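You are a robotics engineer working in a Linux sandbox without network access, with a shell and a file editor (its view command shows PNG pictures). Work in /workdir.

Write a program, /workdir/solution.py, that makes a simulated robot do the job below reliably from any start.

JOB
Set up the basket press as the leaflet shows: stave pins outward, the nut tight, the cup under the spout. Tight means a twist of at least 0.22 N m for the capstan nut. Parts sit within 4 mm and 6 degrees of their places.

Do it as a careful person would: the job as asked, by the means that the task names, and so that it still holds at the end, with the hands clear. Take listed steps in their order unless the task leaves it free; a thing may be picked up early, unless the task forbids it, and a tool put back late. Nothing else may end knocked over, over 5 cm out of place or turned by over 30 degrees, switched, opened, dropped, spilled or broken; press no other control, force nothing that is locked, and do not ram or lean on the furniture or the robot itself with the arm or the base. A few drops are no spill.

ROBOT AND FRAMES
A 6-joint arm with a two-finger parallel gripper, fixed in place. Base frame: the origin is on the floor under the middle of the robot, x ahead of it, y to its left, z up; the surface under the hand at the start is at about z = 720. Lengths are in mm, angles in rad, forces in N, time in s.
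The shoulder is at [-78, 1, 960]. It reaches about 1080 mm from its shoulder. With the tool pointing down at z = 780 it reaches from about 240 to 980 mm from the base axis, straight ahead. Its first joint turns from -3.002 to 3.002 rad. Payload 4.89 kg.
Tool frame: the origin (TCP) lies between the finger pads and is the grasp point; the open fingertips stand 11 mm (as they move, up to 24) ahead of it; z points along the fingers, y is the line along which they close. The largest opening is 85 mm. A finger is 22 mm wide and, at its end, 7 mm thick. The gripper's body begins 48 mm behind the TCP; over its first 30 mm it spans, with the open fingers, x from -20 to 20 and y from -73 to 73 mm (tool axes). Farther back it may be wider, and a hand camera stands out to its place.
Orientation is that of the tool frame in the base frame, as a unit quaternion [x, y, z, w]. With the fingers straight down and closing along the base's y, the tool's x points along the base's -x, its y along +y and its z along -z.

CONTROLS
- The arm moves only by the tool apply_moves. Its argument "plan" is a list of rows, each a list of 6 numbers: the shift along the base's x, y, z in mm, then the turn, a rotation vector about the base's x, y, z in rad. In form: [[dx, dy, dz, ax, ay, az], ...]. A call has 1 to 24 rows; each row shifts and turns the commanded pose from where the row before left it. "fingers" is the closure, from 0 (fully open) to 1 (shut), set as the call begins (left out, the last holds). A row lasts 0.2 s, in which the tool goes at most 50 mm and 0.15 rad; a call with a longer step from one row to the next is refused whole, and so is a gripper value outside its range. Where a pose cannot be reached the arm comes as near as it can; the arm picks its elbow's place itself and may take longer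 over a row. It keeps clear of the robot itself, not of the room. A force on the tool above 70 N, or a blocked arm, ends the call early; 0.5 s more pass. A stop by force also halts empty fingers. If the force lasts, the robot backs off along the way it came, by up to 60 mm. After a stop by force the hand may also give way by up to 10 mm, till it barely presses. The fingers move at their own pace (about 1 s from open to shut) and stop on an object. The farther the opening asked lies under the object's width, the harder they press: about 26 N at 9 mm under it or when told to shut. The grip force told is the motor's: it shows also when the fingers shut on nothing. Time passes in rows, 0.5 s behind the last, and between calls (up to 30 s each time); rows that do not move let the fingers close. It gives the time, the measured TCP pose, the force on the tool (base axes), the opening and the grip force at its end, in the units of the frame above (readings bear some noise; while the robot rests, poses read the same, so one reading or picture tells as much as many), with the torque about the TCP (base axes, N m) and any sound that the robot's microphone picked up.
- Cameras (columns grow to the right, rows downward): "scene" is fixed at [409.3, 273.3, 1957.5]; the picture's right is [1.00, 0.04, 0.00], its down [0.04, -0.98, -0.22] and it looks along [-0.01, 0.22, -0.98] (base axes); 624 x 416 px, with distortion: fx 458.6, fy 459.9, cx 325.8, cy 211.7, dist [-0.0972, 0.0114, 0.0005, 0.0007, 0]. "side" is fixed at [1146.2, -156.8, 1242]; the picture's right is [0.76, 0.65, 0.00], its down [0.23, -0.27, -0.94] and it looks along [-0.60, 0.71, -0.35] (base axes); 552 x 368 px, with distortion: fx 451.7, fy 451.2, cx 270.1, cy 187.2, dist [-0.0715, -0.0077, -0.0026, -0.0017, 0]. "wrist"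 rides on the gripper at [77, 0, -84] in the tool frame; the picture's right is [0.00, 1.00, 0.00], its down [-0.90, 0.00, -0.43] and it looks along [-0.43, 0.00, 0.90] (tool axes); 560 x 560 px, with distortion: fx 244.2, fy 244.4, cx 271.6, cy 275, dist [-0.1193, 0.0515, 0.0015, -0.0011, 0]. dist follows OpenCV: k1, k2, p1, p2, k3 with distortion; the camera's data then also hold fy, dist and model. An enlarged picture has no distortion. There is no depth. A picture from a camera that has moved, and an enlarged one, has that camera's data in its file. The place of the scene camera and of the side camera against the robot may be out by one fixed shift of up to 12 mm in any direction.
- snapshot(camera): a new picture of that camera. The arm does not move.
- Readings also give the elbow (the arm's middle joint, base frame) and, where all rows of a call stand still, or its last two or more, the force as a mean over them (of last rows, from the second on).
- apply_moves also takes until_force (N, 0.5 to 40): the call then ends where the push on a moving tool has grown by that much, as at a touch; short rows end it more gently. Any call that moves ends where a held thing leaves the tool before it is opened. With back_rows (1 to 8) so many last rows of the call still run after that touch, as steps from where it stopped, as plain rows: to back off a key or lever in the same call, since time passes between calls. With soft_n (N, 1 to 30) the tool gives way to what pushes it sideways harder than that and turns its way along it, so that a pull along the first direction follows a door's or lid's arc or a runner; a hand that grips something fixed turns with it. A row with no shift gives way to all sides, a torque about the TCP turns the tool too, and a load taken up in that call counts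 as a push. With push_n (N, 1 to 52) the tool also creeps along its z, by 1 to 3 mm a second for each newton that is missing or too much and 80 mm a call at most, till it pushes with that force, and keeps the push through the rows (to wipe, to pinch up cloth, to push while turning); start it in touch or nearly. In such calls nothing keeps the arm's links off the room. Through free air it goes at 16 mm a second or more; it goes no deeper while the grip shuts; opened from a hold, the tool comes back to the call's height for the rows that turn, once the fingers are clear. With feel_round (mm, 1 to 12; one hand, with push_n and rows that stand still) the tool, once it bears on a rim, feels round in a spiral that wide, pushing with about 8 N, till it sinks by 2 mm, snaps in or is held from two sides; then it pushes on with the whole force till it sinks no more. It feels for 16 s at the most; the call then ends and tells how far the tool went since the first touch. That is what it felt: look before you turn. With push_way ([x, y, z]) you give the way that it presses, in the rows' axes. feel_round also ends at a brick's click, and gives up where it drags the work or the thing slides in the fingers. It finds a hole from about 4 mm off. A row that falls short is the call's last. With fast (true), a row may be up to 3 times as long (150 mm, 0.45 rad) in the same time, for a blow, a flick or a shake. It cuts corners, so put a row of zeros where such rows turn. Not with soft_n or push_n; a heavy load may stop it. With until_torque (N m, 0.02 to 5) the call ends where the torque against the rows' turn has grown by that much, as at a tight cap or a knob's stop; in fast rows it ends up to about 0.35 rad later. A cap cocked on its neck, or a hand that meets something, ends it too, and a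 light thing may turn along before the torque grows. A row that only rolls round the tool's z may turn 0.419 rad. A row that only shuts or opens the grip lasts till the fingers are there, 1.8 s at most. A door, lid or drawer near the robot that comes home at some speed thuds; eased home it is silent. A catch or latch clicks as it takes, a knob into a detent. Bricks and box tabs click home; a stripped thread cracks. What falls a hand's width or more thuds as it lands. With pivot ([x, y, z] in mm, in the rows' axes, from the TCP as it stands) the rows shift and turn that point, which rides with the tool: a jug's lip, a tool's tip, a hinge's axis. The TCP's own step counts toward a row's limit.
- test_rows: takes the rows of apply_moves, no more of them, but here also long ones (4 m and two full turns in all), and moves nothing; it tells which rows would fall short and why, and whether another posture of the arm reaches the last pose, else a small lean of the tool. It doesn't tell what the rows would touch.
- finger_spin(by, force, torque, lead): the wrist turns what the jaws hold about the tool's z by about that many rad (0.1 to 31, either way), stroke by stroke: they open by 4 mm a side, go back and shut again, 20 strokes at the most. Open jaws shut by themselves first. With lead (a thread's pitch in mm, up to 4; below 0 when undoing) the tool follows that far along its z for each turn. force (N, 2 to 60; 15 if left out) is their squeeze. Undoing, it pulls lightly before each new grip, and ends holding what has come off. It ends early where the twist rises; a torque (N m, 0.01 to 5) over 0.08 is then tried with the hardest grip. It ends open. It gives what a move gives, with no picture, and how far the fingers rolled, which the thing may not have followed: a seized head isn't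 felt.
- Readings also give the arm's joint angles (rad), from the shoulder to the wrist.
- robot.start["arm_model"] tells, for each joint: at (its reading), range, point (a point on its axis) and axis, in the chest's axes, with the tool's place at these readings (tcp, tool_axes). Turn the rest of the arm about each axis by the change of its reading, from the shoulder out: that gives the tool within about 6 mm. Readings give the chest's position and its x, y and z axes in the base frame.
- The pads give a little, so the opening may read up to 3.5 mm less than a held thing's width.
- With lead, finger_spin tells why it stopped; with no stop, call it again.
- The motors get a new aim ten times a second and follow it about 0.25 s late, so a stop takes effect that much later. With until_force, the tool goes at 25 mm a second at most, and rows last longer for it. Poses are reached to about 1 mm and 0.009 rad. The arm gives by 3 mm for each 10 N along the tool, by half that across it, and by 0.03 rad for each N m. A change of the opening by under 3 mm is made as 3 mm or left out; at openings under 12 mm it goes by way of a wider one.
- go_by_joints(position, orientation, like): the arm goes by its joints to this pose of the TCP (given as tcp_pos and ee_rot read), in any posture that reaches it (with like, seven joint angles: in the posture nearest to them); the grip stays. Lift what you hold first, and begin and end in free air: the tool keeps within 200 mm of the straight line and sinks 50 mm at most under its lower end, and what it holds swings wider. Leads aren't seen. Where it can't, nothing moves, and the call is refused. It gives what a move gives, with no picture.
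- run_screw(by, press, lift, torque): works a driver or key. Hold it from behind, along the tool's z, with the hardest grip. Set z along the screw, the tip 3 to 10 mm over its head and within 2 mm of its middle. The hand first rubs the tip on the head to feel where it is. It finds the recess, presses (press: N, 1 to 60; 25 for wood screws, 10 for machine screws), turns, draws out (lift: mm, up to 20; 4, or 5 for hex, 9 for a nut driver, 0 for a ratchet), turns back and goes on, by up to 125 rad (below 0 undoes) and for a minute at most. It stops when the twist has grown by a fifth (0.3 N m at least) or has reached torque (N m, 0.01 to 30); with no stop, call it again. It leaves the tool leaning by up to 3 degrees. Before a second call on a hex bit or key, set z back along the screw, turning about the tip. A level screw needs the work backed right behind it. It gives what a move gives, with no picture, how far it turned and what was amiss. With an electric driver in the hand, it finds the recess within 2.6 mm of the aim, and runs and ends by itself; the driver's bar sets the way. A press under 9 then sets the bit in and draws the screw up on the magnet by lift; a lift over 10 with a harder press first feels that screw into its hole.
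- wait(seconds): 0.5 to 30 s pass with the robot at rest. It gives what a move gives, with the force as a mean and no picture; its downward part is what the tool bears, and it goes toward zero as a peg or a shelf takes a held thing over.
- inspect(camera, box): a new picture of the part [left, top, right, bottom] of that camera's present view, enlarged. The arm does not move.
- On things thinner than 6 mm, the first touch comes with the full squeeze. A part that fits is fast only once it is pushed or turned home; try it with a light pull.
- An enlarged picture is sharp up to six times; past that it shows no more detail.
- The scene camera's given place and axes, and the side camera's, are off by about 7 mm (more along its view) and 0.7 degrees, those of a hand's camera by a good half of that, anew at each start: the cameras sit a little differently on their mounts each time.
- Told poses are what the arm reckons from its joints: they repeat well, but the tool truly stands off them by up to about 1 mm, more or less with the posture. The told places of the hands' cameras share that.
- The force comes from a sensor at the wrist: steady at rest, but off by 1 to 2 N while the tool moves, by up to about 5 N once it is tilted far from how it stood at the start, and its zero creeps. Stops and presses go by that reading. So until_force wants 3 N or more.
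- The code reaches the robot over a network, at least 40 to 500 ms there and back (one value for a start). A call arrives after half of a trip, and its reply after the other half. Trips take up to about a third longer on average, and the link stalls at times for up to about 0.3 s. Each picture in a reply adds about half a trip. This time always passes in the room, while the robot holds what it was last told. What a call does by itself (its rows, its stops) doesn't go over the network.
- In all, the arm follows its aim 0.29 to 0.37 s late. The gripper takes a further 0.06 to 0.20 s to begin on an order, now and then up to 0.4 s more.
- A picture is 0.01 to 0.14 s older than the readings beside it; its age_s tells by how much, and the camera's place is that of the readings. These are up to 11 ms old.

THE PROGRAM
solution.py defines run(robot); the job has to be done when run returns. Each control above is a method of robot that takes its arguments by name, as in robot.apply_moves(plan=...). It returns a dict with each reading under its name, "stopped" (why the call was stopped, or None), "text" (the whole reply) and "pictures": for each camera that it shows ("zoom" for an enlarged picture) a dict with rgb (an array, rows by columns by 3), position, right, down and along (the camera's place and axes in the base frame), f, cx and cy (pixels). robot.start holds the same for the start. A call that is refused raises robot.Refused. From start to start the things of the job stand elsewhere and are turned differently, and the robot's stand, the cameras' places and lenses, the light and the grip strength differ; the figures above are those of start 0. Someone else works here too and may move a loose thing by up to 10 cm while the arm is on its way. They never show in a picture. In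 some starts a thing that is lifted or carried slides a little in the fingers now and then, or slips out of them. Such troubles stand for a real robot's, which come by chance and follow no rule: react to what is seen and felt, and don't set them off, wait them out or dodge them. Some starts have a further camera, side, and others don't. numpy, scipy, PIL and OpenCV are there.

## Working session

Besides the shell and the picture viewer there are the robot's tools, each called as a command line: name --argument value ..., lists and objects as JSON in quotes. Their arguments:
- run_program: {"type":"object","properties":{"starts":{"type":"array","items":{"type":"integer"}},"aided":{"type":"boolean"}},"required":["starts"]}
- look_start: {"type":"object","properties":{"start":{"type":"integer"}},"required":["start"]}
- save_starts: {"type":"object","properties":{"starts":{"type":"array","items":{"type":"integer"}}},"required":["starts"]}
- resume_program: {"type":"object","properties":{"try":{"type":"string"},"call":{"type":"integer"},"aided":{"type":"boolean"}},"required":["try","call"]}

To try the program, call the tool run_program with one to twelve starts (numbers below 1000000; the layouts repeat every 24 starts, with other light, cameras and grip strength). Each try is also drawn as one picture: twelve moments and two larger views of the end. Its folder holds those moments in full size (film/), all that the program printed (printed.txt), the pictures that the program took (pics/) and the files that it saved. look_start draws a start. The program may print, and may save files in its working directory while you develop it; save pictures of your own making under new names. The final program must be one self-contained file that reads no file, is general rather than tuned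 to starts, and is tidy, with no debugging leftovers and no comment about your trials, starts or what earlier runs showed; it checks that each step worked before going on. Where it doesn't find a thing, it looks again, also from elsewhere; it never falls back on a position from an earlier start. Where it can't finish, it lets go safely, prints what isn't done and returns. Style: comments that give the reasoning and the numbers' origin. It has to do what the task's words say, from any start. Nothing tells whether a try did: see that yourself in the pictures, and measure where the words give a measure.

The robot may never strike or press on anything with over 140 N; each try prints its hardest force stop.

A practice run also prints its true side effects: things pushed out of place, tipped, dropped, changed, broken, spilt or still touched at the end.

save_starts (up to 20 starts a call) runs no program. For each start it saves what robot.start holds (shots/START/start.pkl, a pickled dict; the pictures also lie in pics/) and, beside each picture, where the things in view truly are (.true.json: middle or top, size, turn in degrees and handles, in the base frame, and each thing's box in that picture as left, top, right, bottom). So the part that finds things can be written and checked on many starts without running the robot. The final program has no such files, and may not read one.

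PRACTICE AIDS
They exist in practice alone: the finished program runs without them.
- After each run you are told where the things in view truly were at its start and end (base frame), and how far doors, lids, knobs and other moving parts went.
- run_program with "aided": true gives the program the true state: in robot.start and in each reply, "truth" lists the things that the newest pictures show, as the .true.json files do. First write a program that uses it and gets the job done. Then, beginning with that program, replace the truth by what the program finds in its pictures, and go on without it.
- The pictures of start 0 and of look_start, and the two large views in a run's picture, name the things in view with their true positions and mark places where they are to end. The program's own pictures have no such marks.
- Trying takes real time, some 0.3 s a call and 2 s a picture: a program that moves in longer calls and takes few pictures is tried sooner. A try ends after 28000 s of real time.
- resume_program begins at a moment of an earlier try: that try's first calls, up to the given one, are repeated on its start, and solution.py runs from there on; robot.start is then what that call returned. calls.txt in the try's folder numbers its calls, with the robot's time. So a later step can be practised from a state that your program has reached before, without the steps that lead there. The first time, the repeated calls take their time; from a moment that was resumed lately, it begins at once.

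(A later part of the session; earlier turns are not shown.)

```bash
cd /workdir; ls dev dev/src; wc -l dev/src/*.py
```

```text
dev:
build.py
clean_038.py
core.py
dd.py
drops
e1.py
e10.py
e11.py
e12.py
e2.py
e3.py
e4.py
e5.py
e6.py
e7.py
e8.py
e9.py
ends.py
gt.pkl
hd.py
hooks.py
lib0.py
lint.py
m1.pkl
m1.py
m2.py
m3.pkl
m3.py
m4.py
m5.py
m6.py
m7.py
m8.py
mont.py
pv.py
src
src_011
src_020
src_030
src_035
src_036
src_038
sumlog.sh
sv.py
t1.py
t10.py
t11.py
t12.py
t13.py
t14.py
t15.py
t16.py
t17.py
t18.py
t19.py
t2.py
t20.py
t21.py
t22.py
t23.py
t24.py
t25.py
t26.py
t27.py
t28.py
t29.py
t3.py
t30.py
t31.py
t32.py
t33.py
t34.py
t35.py
t36.py
t37.py
t38.py
t4.py
t40.py
t41.py
t42.py
t43.py
t44.py
t45.py
t46.py
t47.py
t48.py
t5.py
t6.py
t7.py
t8.py
t9.py
vis0.py

dev/src:
00_head.py
10_geom.py
20_models.py
30_arm.py
40_vision.py
45_find.py
47_hunt.py
50_plan.py
60_job.py
    41 dev/src/00_head.py
   165 dev/src/10_geom.py
   135 dev/src/20_models.py
   156 dev/src/30_arm.py
   287 dev/src/40_vision.py
   224 dev/src/45_find.py
   201 dev/src/47_hunt.py
   524 dev/src/50_plan.py
   687 dev/src/60_job.py
  2420 total
```

```bash
cd /workdir/dev; cat src/50_plan.py
```

```text
# ---------------------------------------------------------------------------------- planning

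class Thing:
    def __init__(self, kind, frame):
        self.kind, self.shape, self.frame = kind, SHAPES[kind], frame
        self.slot = None  # its place in the press, once it is there

    @property
    def middle(self):
        return carry(self.frame, self.shape.middle)

    @property
    def standing(self):
        """Whether it stands on the table the right way up."""
        return tilt_of(self.frame) < 3 * DEG and abs(self.frame[2, 3] - TABLE) < 2


class Bench:
    """What is known of the press and of the things round it."""

    def __init__(self, press, things=()):
        self.press, self.things = press, list(things)
        self.failures = []  # tool poses at which a grip or an entry went wrong

    def solids(self, *left_out):
        return [(PRESS, self.press)] + [(t.shape, t.frame) for t in self.things if t not in left_out]

    def loose(self, kind=None):
        return [t for t in self.things if t.slot is None and t.kind in ([kind] if kind else ORDER)]

    def missing(self, kind):
        return COUNTS[kind] - sum(t.kind == kind for t in self.things)

    def open_slots(self, kind):
        taken = [t.slot for t in self.things if t.kind == kind and t.slot is not None]
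        free = [alike for alike in slots(kind) if not any(np.allclose(a, b) for a in alike for b in taken)]
        return [slot for alike in free for slot in alike]

    def sits_in(self, thing, slot, shift=2.8, angle=4 * DEG):
        """The task allows 4 mm and 6 degrees; the rest is left for the error of measuring."""
        goal = self.press @ slot
        off, turned = thing.middle - carry(goal, thing.shape.middle), turn_between(goal, thing.frame)
        if thing.kind == "nut":  # it counts as placed anywhere on the thread
            off[2] = max(0, off[2] - ENTRIES["nut"][3])
        return length(off) < shift and length(turned[:2 if thing.kind in ("disc", "nut", "cup") else 3]) < angle

    def astray(self, thing):
        """Whether a loose thing lies on the press's tray, or on what is in it."""
        points = carry(inverse(self.press) @ thing.frame, thing.shape.cloud)
        return ((length(points[:, :2]) < 100) & (points[:, 2] > TRAY_FLOOR - 2)).any()

    def vacant(self, point):
        return all(length(point - t.middle) > 20 for t in self.things)

    def link_room(self, tcp, solids):
        """Clearance of the arm's links from the table, the walls and the solids, up to 12 mm."""
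        arm, reach = links(tcp), LINK_RADIUS + 10
        x, y, z = carry(inverse(self.press), arm).T
        least = min(reach + 12, x.min() - BENCH[0], BENCH[3] - y.max(), z.min())
        for shape, frame in solids:
            if length(arm - carry(frame, shape.middle)).min() < shape.radius + least:
                least = min(least, length(carry(frame, np.r_[shape.hull, shape.cloud[::7]]) - arm[:, None]).min())
        return least - reach

    def room(self, tcp, gap, solids):
        """Clearance of hand and arm from the table, the walls and the solids; 12 mm counts as plenty."""
        hand = hand_at(round(gap))
        x, y, z = carry(inverse(self.press) @ tcp, hand.corners).T
        jug = np.max([JUG_CORNER[0] - x, JUG_CORNER[1] - y, z - JUG_CORNER[2]], 0).min()
        # The table's height is sure, so the hand needs less room there than at the walls.
        least = min(self.link_room(tcp, solids), 3 * z.min(), x.min() - BENCH[0] - 20, BENCH[3] - y.max() - 20, jug)
        to_tool, near = inverse(tcp), [np.zeros((0, 3))]
        for shape, frame in solids:
            if length(carry(to_tool @ frame, shape.middle) - (0, 0, -60)) < shape.radius + 240:
                points = shape.cloud[shape.cloud @ frame[2, :3] + frame[2, 3] > TABLE + z.min() - 12]
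                points = carry(to_tool @ frame, points)
                near.append(points[((points > hand.corners.min(0) - 12) & (points < hand.corners.max(0) + 12)).all(1)])
        return min(least, hand.distance(np.concatenate(near)))


ORDER = ("bag", "stave", "hoop", "plate", "block", "disc", "nut", "cup")

# Where the pads may meet a part, 10 mm up from their ends: the point between them, the line they
# close along, the width there, a cost, and whether the part can go into the press held so.
HOLDS = {
    "bag": [*[((x, 9.3 + width / 2, 32), Y, width, abs(x) / 10, abs(x) < 25) for x, width in
              ((0, 48), (-16, 48), (16, 48), (-20, 47.6), (20, 47.6), (-30, 45), (30, 45), (-37, 42), (37, 42))],
            ((0, 33, 15), Y, 47.6, 1, False), *[((0, y, 23.9), Z, 51, 1, False) for y in (25, 33, 44)]],
    "stave": [((0, 0, 85), Y, 10, 0, True),
              *[((0, 0, z), X, 34, abs(z - 60) / 20, False) for z in (82, 65, 49, 30, 14)],
              *[((0, 0, z), Y, 10, abs(z - 60) / 20, False) for z in (45, 28, 12)]],
    "hoop": [*[((x, 0, 12), Y, 14, 0, True) for x in (-91, 91)],
             *[(side * 77 * way + 12 * Z, way, 2.5, 2, False) for way in ROUND[2:-1] for side in (-1, 1)]],
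    "plate": [*[((x, 28.15, 24), Y, 15.5, abs(x) / 10, True) for x in (0, -8, 8, -14, 14, -20, 20)],
              ((0, 33.3, 8), Y, 50, 2, False), *[((x, 28, 14), Z, 28, 2, False) for x in (0, -28, 28)]],
    "block": [*[((x, 0, 18), Y, 25.8, abs(x) / 10, True) for x in (0, -10, 10, -16, 16, -22, 22, -28, 28)],
              *[((x, 0, 15), Z, 30.2, 1 + abs(x) / 20, False) for x in (0, -25, 25)], ((0, 0, 12), Y, 25.8, 0, False)],
    "disc": [*[((0, 0, 20), way, 31, 0, True) for way in ROUND], *[((0, 0, 3.5), way, 60, 1, False) for way in ROUND]],
    "nut": [((0, 0, 21), Y, 32, 0, True), ((0, 0, 10), Y, 32, 1, False),
            *[((0, y, 13.5), Z, 27, 1, False) for y in (-8, 0, 8)],
            *[((x, 0, 17), np.roll(way, 1), 9.8, 4, False) for x in (-30, 30) for way in ROUND[::2]]],
    "cup": [*[((0, 0, 30), way, 54.5, 0, True) for way in ROUND], *[((0, 0, 14), way, 52, 1, False) for way in ROUND]],
}


class Grip:
    """One way to hold a part: the TCP in the part's frame, with the pads closed on it."""

    def __init__(self, shape, local, width, cost, fits, margin):
        self.shape, self.local, self.width, self.cost, self.fits = shape, local, width, cost, fits
        self.wide = width + 2 * margin  # opening on the way to the part
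        self.slack = width + 5  # opening that lets it go

    def sound(self):
        """Whether each pad has 50 square mm of the part before it, and nothing else of the hand meets it."""
        to_tool = inverse(self.local)
        (x, y, z), facing = carry(to_tool, self.shape.face).T, self.shape.normal @ to_tool[1, :3]
        padded = (np.abs(x) < 11) & (np.abs(z + 19 - tip_reach(self.width)) < 19)
        padded &= np.abs(np.abs(y) - self.width / 2) < 3
        return (min((padded & (side * facing > 0.8)).sum() for side in (-1, 1)) >= 3
                and hand_at(round(self.slack)).distance(carry(to_tool, self.shape.cloud)) > 0.9)


@functools.lru_cache(maxsize=None)
def grips(kind):
    found = []
    for point, closing, width, cost, fits in HOLDS[kind]:
        start = -Z if abs(closing[2]) < 0.5 else X
        # A shallow grip leaves less to slide through; the hoop, with its long lever, swings down in one.
        shallows = range(0, (13 if not fits else 4 if kind == "hoop" else 7), 3)
        for side, angle, shallow in itertools.product((-1, 1), np.arange(-180, 180, 7.5) * DEG, shallows):
            along = turn(closing * angle) @ start
            axes = np.c_[np.cross(side * closing, along), side * closing, along]
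            local = pose(point - along * (tip_reach(width) - 10 + shallow), axes)
            found += [Grip(SHAPES[kind], local, width, cost + (shallow / 3) ** 1.5 + more, fits, margin)
                      for margin, more in ((8, 0), (4, 1.5))]
    return found


def slots(kind):
    """The places of a kind in the press frame, as the leaflet shows them. Each is a list of the
    poses that look the same."""
    halves, any_way = (0, np.pi), np.arange(0, 360, 15) * DEG
    return {
        "bag": [[level(0, 0, STEEL_FLOOR, a)] for a in halves],
        "stave": [[level(yaw=a - np.pi / 2) @ level(0, POCKET_RADIUS, TRAY_FLOOR)] for a in POCKETS],
        "hoop": [[level(0, 0, 144.2, a) for a in halves]],  # on the pins
        "plate": [[level(0, 0, 140, a)] for a in halves],
        "block": [[level(x, 0, 168, a + np.pi / 2) for a in halves] for x in (-22, 22)],
        "disc": [[level(0, 0, 198, a) for a in any_way]],
        "nut": [[level(0, 0, 217, a) for a in any_way]],
        "cup": [[level(RING_X, 0, BOARD_TOP, a) for a in any_way]],
    }[kind]


# For each kind: the gate by which it enters, as a distance outward from its seat and a height over
# it; the height of the opening that it has to find; the height under which it has found it; and
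# the shifts (along its own x and y) that are tried in turn if it lands on the rim.
RING = [(0, 0)] + [(r * np.cos(a), r * np.sin(a)) for r in (1.6, 3.2) for a in np.arange(0, 360, 60) * DEG]
POCKET = [(0, 0), (1.5, 0), (-1.5, 0), (0, 0.9), (0, -0.9), (3, 0), (-3, 0),  # a pocket takes 1.2 and 0.9 mm either way
          (1.6, 0.9), (-1.6, 0.9), (1.6, -0.9), (-1.6, -0.9), (4.6, 0), (-4.6, 0)]
# A half plate has 3.5 mm to the staves and 2.3 to the spindle; a stave may lean in by 5.
BASKET = [(0, -0.5), (0, -1.6), (2, -1.5), (-2, -1.5), (3.5, -1), (-3.5, -1)]
ENTRIES = {
    "bag": (14, 26, 8, 3.5, [(0, 0), (0, 2)]),
    "stave": (46, 26, 18.5, 10, POCKET),
    "hoop": (0, 50, 26, 3.5, RING),
    "plate": (12, 50, 30.5, 3.5, BASKET),
    "block": (12, 42, 4, 3.5, RING[:1]),
    "disc": (0, 58, 37, 3.5, RING),
    "nut": (0, 39, 18, 13, RING),  # it sinks 8 mm on to the spindle before its thread meets the spindle's
    "cup": (60, 8, 1, 3.5, RING[:1]),
}

MOST_LEAN, MOST_CANT = 68 * DEG, 0.89  # of the fingers from straight down; sine of the closing line's slope
EASY_REACH = 620.0  # from the first axis: the middle of the range in which the fingers can point straight down
LIFT = 110.0  # the hand looks at a part from this far over its grip, which clears the standing staves


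def strain(tcp):
    """How awkward a grip pose is for the arm and the camera; infinite if it is out of reach."""
    cost = (lean_of(tcp) / (25 * DEG)) ** 2 + 3 * np.maximum(0, tcp[..., 2, 0])  # from below, the camera sees little
    sound = (lean_of(tcp) < MOST_LEAN) & (np.abs(tcp[..., 2, 1]) < MOST_CANT)
    for rise in (0, LIFT):
        _, bend, roll = joints(shifted(tcp, rise * UP))
        sound &= (bend > 0) & (np.abs(roll) < ROLL_LIMIT - 0.12)
        cost += 5 * np.maximum(0, 0.5 - bend) + 5 * np.maximum(0, bend - 2.45)
    return np.where(sound, cost, np.inf)


def way_in(tcp):
    """The steepest way to a grip pose on which the open pads pass either side of the part."""
    return unit(UP - tcp[2, 1] * tcp[:3, 1])


def crowding(bench, tcp, gap, solids):
    """A cost for the want of room at a grip pose and on the way to it, and for failures near that pose."""
    room = 12.0
    for back in (0, 20, 50):
        room = min(room, bench.room(shifted(tcp, back * way_in(tcp)), gap, solids))
        if room < 1.5:
            return np.inf
    apart = [np.hypot(length(tcp[:3, 3] - old[:3, 3]) / 15, length(turn_between(tcp, old)) / 0.4)
             for old in bench.failures]
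    return (12 / room - 1) * 0.8 + 5 * np.exp(-np.square(apart)).sum()


def slips_past(thing, tcp, gap):
    """Whether the open hand stays clear of the thing itself on the way to its grip, or from it."""
    points = carry(inverse(tcp) @ thing.frame, thing.shape.cloud)
    way = way_in(tcp) @ tcp[:3, :3]
    return all(hand_at(round(gap)).distance(points - back * way) > 0.9 for back in (10, 20, 33, 50))


def cheapest(costs, extra, patience=200):
    """The index with the least costs[index] + extra(*index), or None. extra is slow and never below 0,
    so the search ends when so many further tries have brought nothing better."""
    best, least, left = None, np.inf, 25 * patience
    for flat in np.argsort(costs, axis=None):
        if costs.flat[flat] >= least or not left:
            break
        index, left = np.unravel_index(flat, costs.shape), left - 1
        cost = costs[index] + extra(*index)
        if cost < least:
            best, least, left = index, cost, patience
    return best


def grip_costs(frames, options):
    """For each pose of a part and each grip: the cost, infinite beyond reach or where the hand meets the table."""
    tcps = np.asarray(frames)[:, None] @ np.array([grip.local for grip in options])
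    widths, lowest = np.array([round(grip.width) for grip in options]), np.zeros(tcps.shape[:2])
    for width in set(widths):
        lowest[:, widths == width] = (tcps[:, widths == width, 2, :3] @ hand_at(width).hull.T).min(-1)
    clear = lowest + tcps[..., 2, 3] > TABLE + 0.9
    costs = np.full(clear.shape, np.inf)
    costs[clear] = strain(tcps[clear])
    return costs + [grip.cost for grip in options]


def taking(bench, things, options):
    """A function that tells the crowding where things[i] is taken by options[j]."""
    @functools.lru_cache(maxsize=None)
    def at_pick(i, j):
        thing, grip = things[i], options[j]
        tcp = thing.frame @ grip.local
        cost = crowding(bench, tcp, grip.wide, bench.solids(thing)) if grip.sound else np.inf
        return cost if cost < np.inf and slips_past(thing, tcp, grip.wide) else np.inf
    return at_pick


def gate_of(bench, kind, goal):
    """The pose from which a part enters its place."""
    outward, height = ENTRIES[kind][:2]
    away = unit((carry(goal, SHAPES[kind].middle) - bench.press[:3, 3]) * (1, 1, 0))
    return shifted(goal, outward * away + height * UP)


def plan_transfer(bench, things, goals):
    """The best (thing, grip, goal) that takes one of the things to one of the goals, or None."""
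    kind = things[0].kind
    options = [grip for grip in grips(kind) if grip.fits]
    picks, places = grip_costs([t.frame for t in things], options), grip_costs(goals, options)
    gates = np.array([shifted(gate_of(bench, kind, goal), 40 * UP) for goal in goals])
    for j, grip in enumerate(options):
        if np.isfinite(places[:, j]).any():
            places[~reachable(gates @ grip.local), j] = np.inf
    at_pick, known = taking(bench, things, options), {}

    def at_place(k, j):
        tcp = goals[k] @ options[j].local
        key = np.int32(np.round(tcp * 100)).tobytes()  # a round part gives the same pose in many ways
        if key not in known:
            # The fingers go in shut. Should they nudge a neighbour as they open, that is towards its own place.
            known[key] = crowding(bench, tcp, options[j].width, bench.solids(*things))
        return known[key]

    @functools.lru_cache(maxsize=None)
    def best_goal(j):
        best = cheapest(places[:, j], lambda k: at_place(k, j), 3)
        return (best[0], places[best[0], j] - places[:, j].min() + at_place(best[0], j)) if best else (None, np.inf)

    best = cheapest(picks + places.min(0), lambda i, j: at_pick(i, j) + (at_pick(i, j) < np.inf and best_goal(j)[1]))
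    return best and (things[best[0]], options[best[1]], goals[best_goal(best[1])[0]])


def free_spots(bench, thing, count=8):
    """Places on the table, in easy reach and near the thing, that lie well away from everything else."""
    grid = np.array([(x, y, 0) for x in np.arange(BENCH[0] + 150, BENCH[1] - 200, 15.0)
                     for y in np.arange(BENCH[2] + 30, BENCH[3] - 150, 15.0)])
    free = grid[:, 1] - BENCH[2]
    points = carry(bench.press, grid)
    for shape, frame in bench.solids(thing):
        free = np.minimum(free, KDTree(carry(frame, shape.cloud[::3])[:, :2]).query(points[:, :2])[0])
    free -= length((thing.shape.hull - thing.shape.middle)[:, :2]).max()
    beyond = np.maximum(np.abs(length(points[:, :2] - SHOULDER[:2]) - EASY_REACH) - 120, 0)
    merit = np.minimum(free, 90) - 0.5 * beyond - 0.1 * length(points - thing.middle)
    merit[free < 12] = -np.inf
    spots = []
    while len(spots) < count and merit.max() > -np.inf:
        spots.append(points[merit.argmax()])
        merit[length(points - spots[-1]) < 60] = -np.inf
    return spots


@functools.lru_cache(maxsize=None)
def landings(kind):
    """Ways in a part's frame that may point down as it is let go on the table, the height of its
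    middle of weight then, and a cost: for its fall, and for the work left if it doesn't end upright."""
    shape, rests = SHAPES[kind], np.array([-Z, *RESTS[kind]])
    arms = shape.hull - shape.face.mean(0)
    steps = np.arange(800)  # a golden spiral spreads these over the sphere, 7 degrees apart
    spiral = Rotation.from_euler("yz", np.c_[np.arccos(1 - (steps + 0.5) / 400), 2.39996 * steps]).apply(Z)
    ways = ends = np.r_[unit(rests), spiral]
    for _ in range(400):  # it rolls over its lowest corner till its middle of weight can sink no more
        corner = arms[(ends @ arms.T).argmax(1)]
        ends = unit(ends - 0.008 * unit(corner - ends * (corner * ends).sum(1, keepdims=True)))
    tilts = np.arccos(-ends[:, 2])
    sure = (np.abs(tilts - tilts[:, None]) * (ways @ ways.T > np.cos(11 * DEG))).max(1) < 0.5
    falls = (ways @ arms.T).max(1) - (ends @ arms.T).max(1)
    costs = np.where(tilts < 0.1, 0, 15 + 20 * tilts) + np.where(falls < 0.1, 0, 4 + falls / 4)
    keep = sure | (np.arange(len(ways)) < len(rests))
    return ways[keep], (shape.hull @ ways[keep].T).max(0), costs[keep]


def releases(kind, grip):
    """For each of the landings: the cost of letting the part go so from a grip, and how far over
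    the table that has to be for the hand to stay clear of it."""
    ways, depths, costs = landings(kind)
    down = ways @ grip.local[:3, :3]
    rises = np.maximum(0, (down @ hand_at(round(grip.slack)).hull.T).max(1) + ways @ grip.local[:3, 3] + 1.5 - depths)
    leans = np.arccos(np.clip(down[:, 2], -1, 1))
    sound = (leans < MOST_LEAN - 2 * DEG) & (np.abs(down[:, 1]) < MOST_CANT)
    sound &= rises < (0.01 if kind == "stave" else 20)
    costs = costs + (leans / (25 * DEG)) ** 2 + 3 * np.maximum(0, -down[:, 0]) + 2 * np.sqrt(rises)
    return np.where(sound, costs, np.inf), rises


def on_spots(shape, axes, spots):
    """Poses of a shape that is turned so, then in any way about the vertical, and touches the table on a spot."""
    axes = turn(np.outer(np.arange(0, 360, 20) * DEG, UP)) @ axes
    under = (axes @ shape.middle) * (1, 1, 0) + np.outer((shape.hull @ axes[:, 2].T).min(0), UP)
    return pose(np.array(spots)[:, None] - under, axes).reshape(-1, 4, 4)


def plan_aside(bench, thing, goals=None, held=None):
    """A (grip, pose) that puts a thing on a free spot: upright if it can be, else as nearly so as it can,
    and turned so that it can go on to one of the goals. held is the grip by which it is in the hand already."""
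    kind, spots, others = thing.kind, free_spots(bench, thing), bench.solids(thing)
    if not spots:
        return None
    usable = [(0, held)]
    if not held:
        options = grips(kind)
        costs, at_pick = grip_costs([thing.frame], options)[0], taking(bench, [thing], options)
        totals = np.array([cost + (cost < np.inf and releases(kind, grip)[0].min())
                           for cost, grip in zip(costs, options)])
        roomy = ((costs[j] + at_pick(0, j), options[j]) for j in np.argsort(totals)[:np.isfinite(totals).sum()])
        usable = itertools.islice((entry for entry in roomy if entry[0] < np.inf), 30)
    choices = []
    for cost, grip in usable:
        later, rises = releases(kind, grip)
        for k in np.argsort(later)[:3]:
            frames = shifted(on_spots(thing.shape, facing_down(landings(kind)[0][k]), spots), rises[k] * UP)
            ranks = np.arange(len(frames)) / 40  # the best spots come first
            choices.append((grip, frames, cost + later[k] + grip_costs(frames, [grip])[:, 0] / 2 + ranks))
    onward = {}

    def extra(i, k):
        grip, moved = choices[i][0], Thing(kind, choices[i][1][k])
        tcp, key = moved.frame @ grip.local, np.int32(np.round(moved.frame * 20)).tobytes()
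        cost = crowding(bench, tcp, grip.slack, others) if slips_past(moved, tcp, grip.slack) else np.inf
        if cost < np.inf and goals is not None and moved.standing and key not in onward:
            trial = Bench(bench.press, [t for t in bench.things if t is not thing])
            # It may land a little askew, so it has to go on from 8 degrees either way.
            askew = (Thing(kind, nudged(moved.frame, (0, 0, 0, 0, 0, a), pose(moved.middle))) for a in (-0.14, 0.14))
            onward[key] = 0 if len(onward) < 40 and all(plan_transfer(trial, [t], goals) for t in askew) else 15
        return cost + onward.get(key, 0)

    best = choices and cheapest(np.array([choice[2] for choice in choices]), extra)
    return best and (choices[best[0]][0], choices[best[0]][1][best[1]])


def drag_shift(bench, thing):
    """The level shift that best takes a thing into the clear and into easy reach, or None if it is hemmed in."""
    points = carry(thing.frame, thing.shape.cloud[::3])
    near = KDTree(np.concatenate([carry(frame, shape.cloud) for shape, frame in bench.solids(thing)]))
    shifts = turn(np.outer(np.arange(0, 360, 15) * DEG, UP))[:, None, :, 0] * np.arange(12, 70, 4.0)[:, None]
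    apart = np.minimum(near.query(points + shifts[:, :, None], distance_upper_bound=25)[0], 25)
    blocked = np.maximum.accumulate((apart < 2.5).sum(2), 1) > (near.query(points)[0] < 2.5).sum() + 2
    to_edge = carry(inverse(bench.press), thing.middle + shifts)[..., 1] - BENCH[2]
    blocked |= to_edge < min(40, carry(inverse(bench.press), thing.middle)[1] - BENCH[2])
    beyond = np.maximum(np.abs(length((thing.middle + shifts - SHOULDER)[..., :2]) - EASY_REACH) - 240, 0)
    merits = np.where(blocked, -np.inf, apart.mean(2) + apart.min(2) - length(shifts) / 40 - beyond / 3)
    return None if blocked.all() else shifts[np.unravel_index(merits.argmax(), merits.shape)]


def plan_drag(bench, thing):
    """A tool pose whose shut fingertips bear on a thing, and a shift to draw it by; or None."""
    shift, others = drag_shift(bench, thing), bench.solids(thing)
    if shift is None:
        return None
    points = carry(thing.frame, thing.shape.cloud)
    if thing.kind == "hoop":  # it is hooked just inside its rim
        spots = thing.middle + 70 * turn(np.outer(np.arange(-40, 41, 20) * DEG, UP)) @ unit(shift)
    else:
        spots = thinned(carry(thing.frame, thing.shape.face[thing.shape.normal @ thing.frame[2, :3] > 0.5]), 6.0)
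    # The fingertips land on the highest point within their half width; that should be the spot itself, near the middle.
    groups = KDTree(points[:, :2]).query_ball_point(spots[:, :2], 14)
    peaks = np.array([points[group, 2].max(initial=TABLE) for group in groups])
    aims = length((spots - thing.middle)[:, :2]) / 8 + peaks - spots[:, 2]
    axes = np.concatenate([tool_axes(np.arange(0, 360, 15) * DEG, tilt * DEG) for tilt in (0, 15, 30, 45, 55)])
    corner = np.outer(np.sign(axes[:, 2, 0].round(2)), -11 * X) + tip_reach(0) * Z  # the fingertips' lowest edge
    tcps = pose(np.c_[spots[:, :2], peaks + 2][:, None] - (axes @ corner[..., None])[..., 0], axes)

    def extra(*k):
        ends = (tcps[k], shifted(tcps[k], shift))
        # Should the thing roll out from under them, the fingertips sink to the table.
        sunken = shifted(ends[1], (TABLE + 2 - peaks[k[0]]) * UP)
        if bench.link_room(sunken, others) < 0:
            return np.inf
        return sum(crowding(bench, end, 0, others) for end in ends)

    best = cheapest(aims[:, None] + strain(tcps) + strain(shifted(tcps, shift)), extra)
    return best and (tcps[best], shift)


class Terrain:
    """The height of the bench and of what is on it, widened by margins, for planning how a part
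    is carried. A part is carried low, over bare table where it can be, so that a fall does no harm."""

    CELL = 2.5
    CORNER = np.array([BENCH[0] - 50, BENCH[2] - 600])
    HEADROOM = 20.0  # twice the farthest that a part slides in the fingers

    def __init__(self, bench, load):
        self.press = bench.press
        x, y = np.meshgrid(np.arange(self.CORNER[0], BENCH[1] + 100, self.CELL),
                           np.arange(self.CORNER[1], BENCH[3] + 50, self.CELL), indexing="ij")
        room = np.float32(JUG_CORNER[2] * ((x > JUG_CORNER[0]) & (y > JUG_CORNER[1])))
        about = [t for t in bench.things if t is not load and t.slot is None]
        sure = self._heights(room, bench.solids(load, *about))
        loose = self._heights(room, [(t.shape, t.frame) for t in about])
        self.near = np.maximum(self._widened(sure, 7), self._widened(loose, 16))
        self.far = self._widened(self.near, LINK_RADIUS)
        for heights, margin in ((self.near, 15), (self.far, LINK_RADIUS + 5)):
            heights[(x < BENCH[0] + margin) | (y > BENCH[3] - margin)] = 999  # the walls

    def _cells(self, points):
        cells = np.int32((carry(inverse(self.press), points)[..., :2] - self.CORNER) / self.CELL)
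        return cells[..., 0], cells[..., 1]

    def _heights(self, room, solids):
        heights = room.copy()
        for shape, frame in solids:
            points = carry(frame, shape.cloud)
            i, j = self._cells(points)
            np.maximum.at(heights, (i.clip(0, len(room) - 1), j.clip(0, room.shape[1] - 1)), points[:, 2] - TABLE)
        return heights

    def _widened(self, heights, by):
        return cv2.dilate(heights, cv2.getStructuringElement(cv2.MORPH_ELLIPSE, (2 * round(by / self.CELL) + 1,) * 2))

    def _under(self, heights, points):
        i, j = self._cells(points)
        return TABLE + heights[i.clip(0, len(heights) - 1), j.clip(0, heights.shape[1] - 1)]

    def lifted(self, tcps, part, hand):
        """The poses, each as low as the part's points, the hand's and the arm's links can go."""
        rises = []
        for chunk in np.array_split(tcps, len(tcps) // 200 + 1):
            needs = [self._under(heights, points) + margin - points[..., 2] for heights, points, margin in (
                (self.near, carry(chunk, part), self.HEADROOM), (self.near, carry(chunk, hand), 10),
                (self.far, links(chunk), LINK_RADIUS + 10))]
            rises.append(np.concatenate(needs, 1).max(1))
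        return shifted(tcps, np.outer(np.concatenate(rises), UP))

    def route(self, start, end, part, hand):
        """Poses of the tool from over one pose to over another, or None if the arm reaches no way.
        part and hand are points in the tool frame."""
        middle = (part.min(0) + part.max(0)) / 2
        ends = carry(np.array([start, end]), [middle])[:, 0]
        first, last = attitude(start, ends[0]), attitude(end, ends[1])

        def poses_at(places, shares):
            axes = axes_at(places, first + np.outer(shares, last - first))
            return self.lifted(pose(places - axes @ middle, axes), part, hand)

        def share_at(places):
            gone, left = (np.maximum(length((places - e)[:, :2]) - 15, 1e-6) for e in ends)
            return gone / (gone + left)

        step = 15.0
        grid = np.stack(np.meshgrid(np.arange(BENCH[0] + 40, BENCH[1] - 40, step),
                                    np.arange(BENCH[2] + 10, BENCH[3] - 40, step), [0.0], indexing="ij"), -1)[:, :, 0]
        places = carry(self.press, grid.reshape(-1, 3))
        tcps = poses_at(places, share_at(places))
        fall = carry(tcps, part[::8])[..., 2].min(1) - TABLE
        # The harm of a fall grows with its height, and near the table's edge or the press.
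        harm = (1 + fall / 40 + 30 * np.maximum(0, 1 - (grid[..., 1].ravel() - BENCH[2]) / (110 + fall))
                + 2 * (length(grid.reshape(-1, 3)) < 150))
        harm += 1e3 * ~reachable(tcps) + 60 * np.maximum(0, 0.6 - joints(shifted(tcps, 25 * UP))[1])
        a, b = KDTree(places).query_pairs(2.3 * step, output_type="ndarray").T
        costs = length(np.c_[places[a] - places[b], fall[a] - fall[b]]) * (harm[a] + harm[b])
        source, target = (length((places - e)[:, :2]).argmin() for e in ends)
        before = dijkstra(sparse.csr_matrix((costs, (a, b)), (len(places),) * 2), False, target, True)[1]
        nodes = [source]
        while nodes[-1] != target:
            nodes.append(before[nodes[-1]])
        way = np.r_[ends[:1], places[nodes[1:-1]], ends[1:]]
        along = np.r_[0, np.cumsum(length(np.diff(way[:, :2], axis=0)) + 1e-6)]
        marks = np.linspace(0, 1, int(along[-1] / 3 + length(last - first) / 0.03) + 2)
        way = np.transpose([np.interp(marks * along[-1], along, way[:, k]) for k in (0, 1)] + [0 * marks + TABLE])
        tcps = poses_at(way, share_at(way) if length((ends[1] - ends[0])[:2]) > 60 else marks)
        # Hold each height for 12 mm either way, as the arm cuts corners, and climb no steeper than 2 in 1.
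        heights = carry(tcps, [middle])[:, 0, 2]
        heights[[0, -1]] = np.maximum(heights[[0, -1]], ends[:, 2])
        apart = np.abs(marks - marks[:, None]) * along[-1]
        rises = (heights - 2 * np.maximum(apart - 12, 0)).max(1) - carry(tcps, [middle])[:, 0, 2]
        tcps = shifted(tcps, np.outer(rises, UP))
        return list(tcps) if reachable(tcps).all() else None
```

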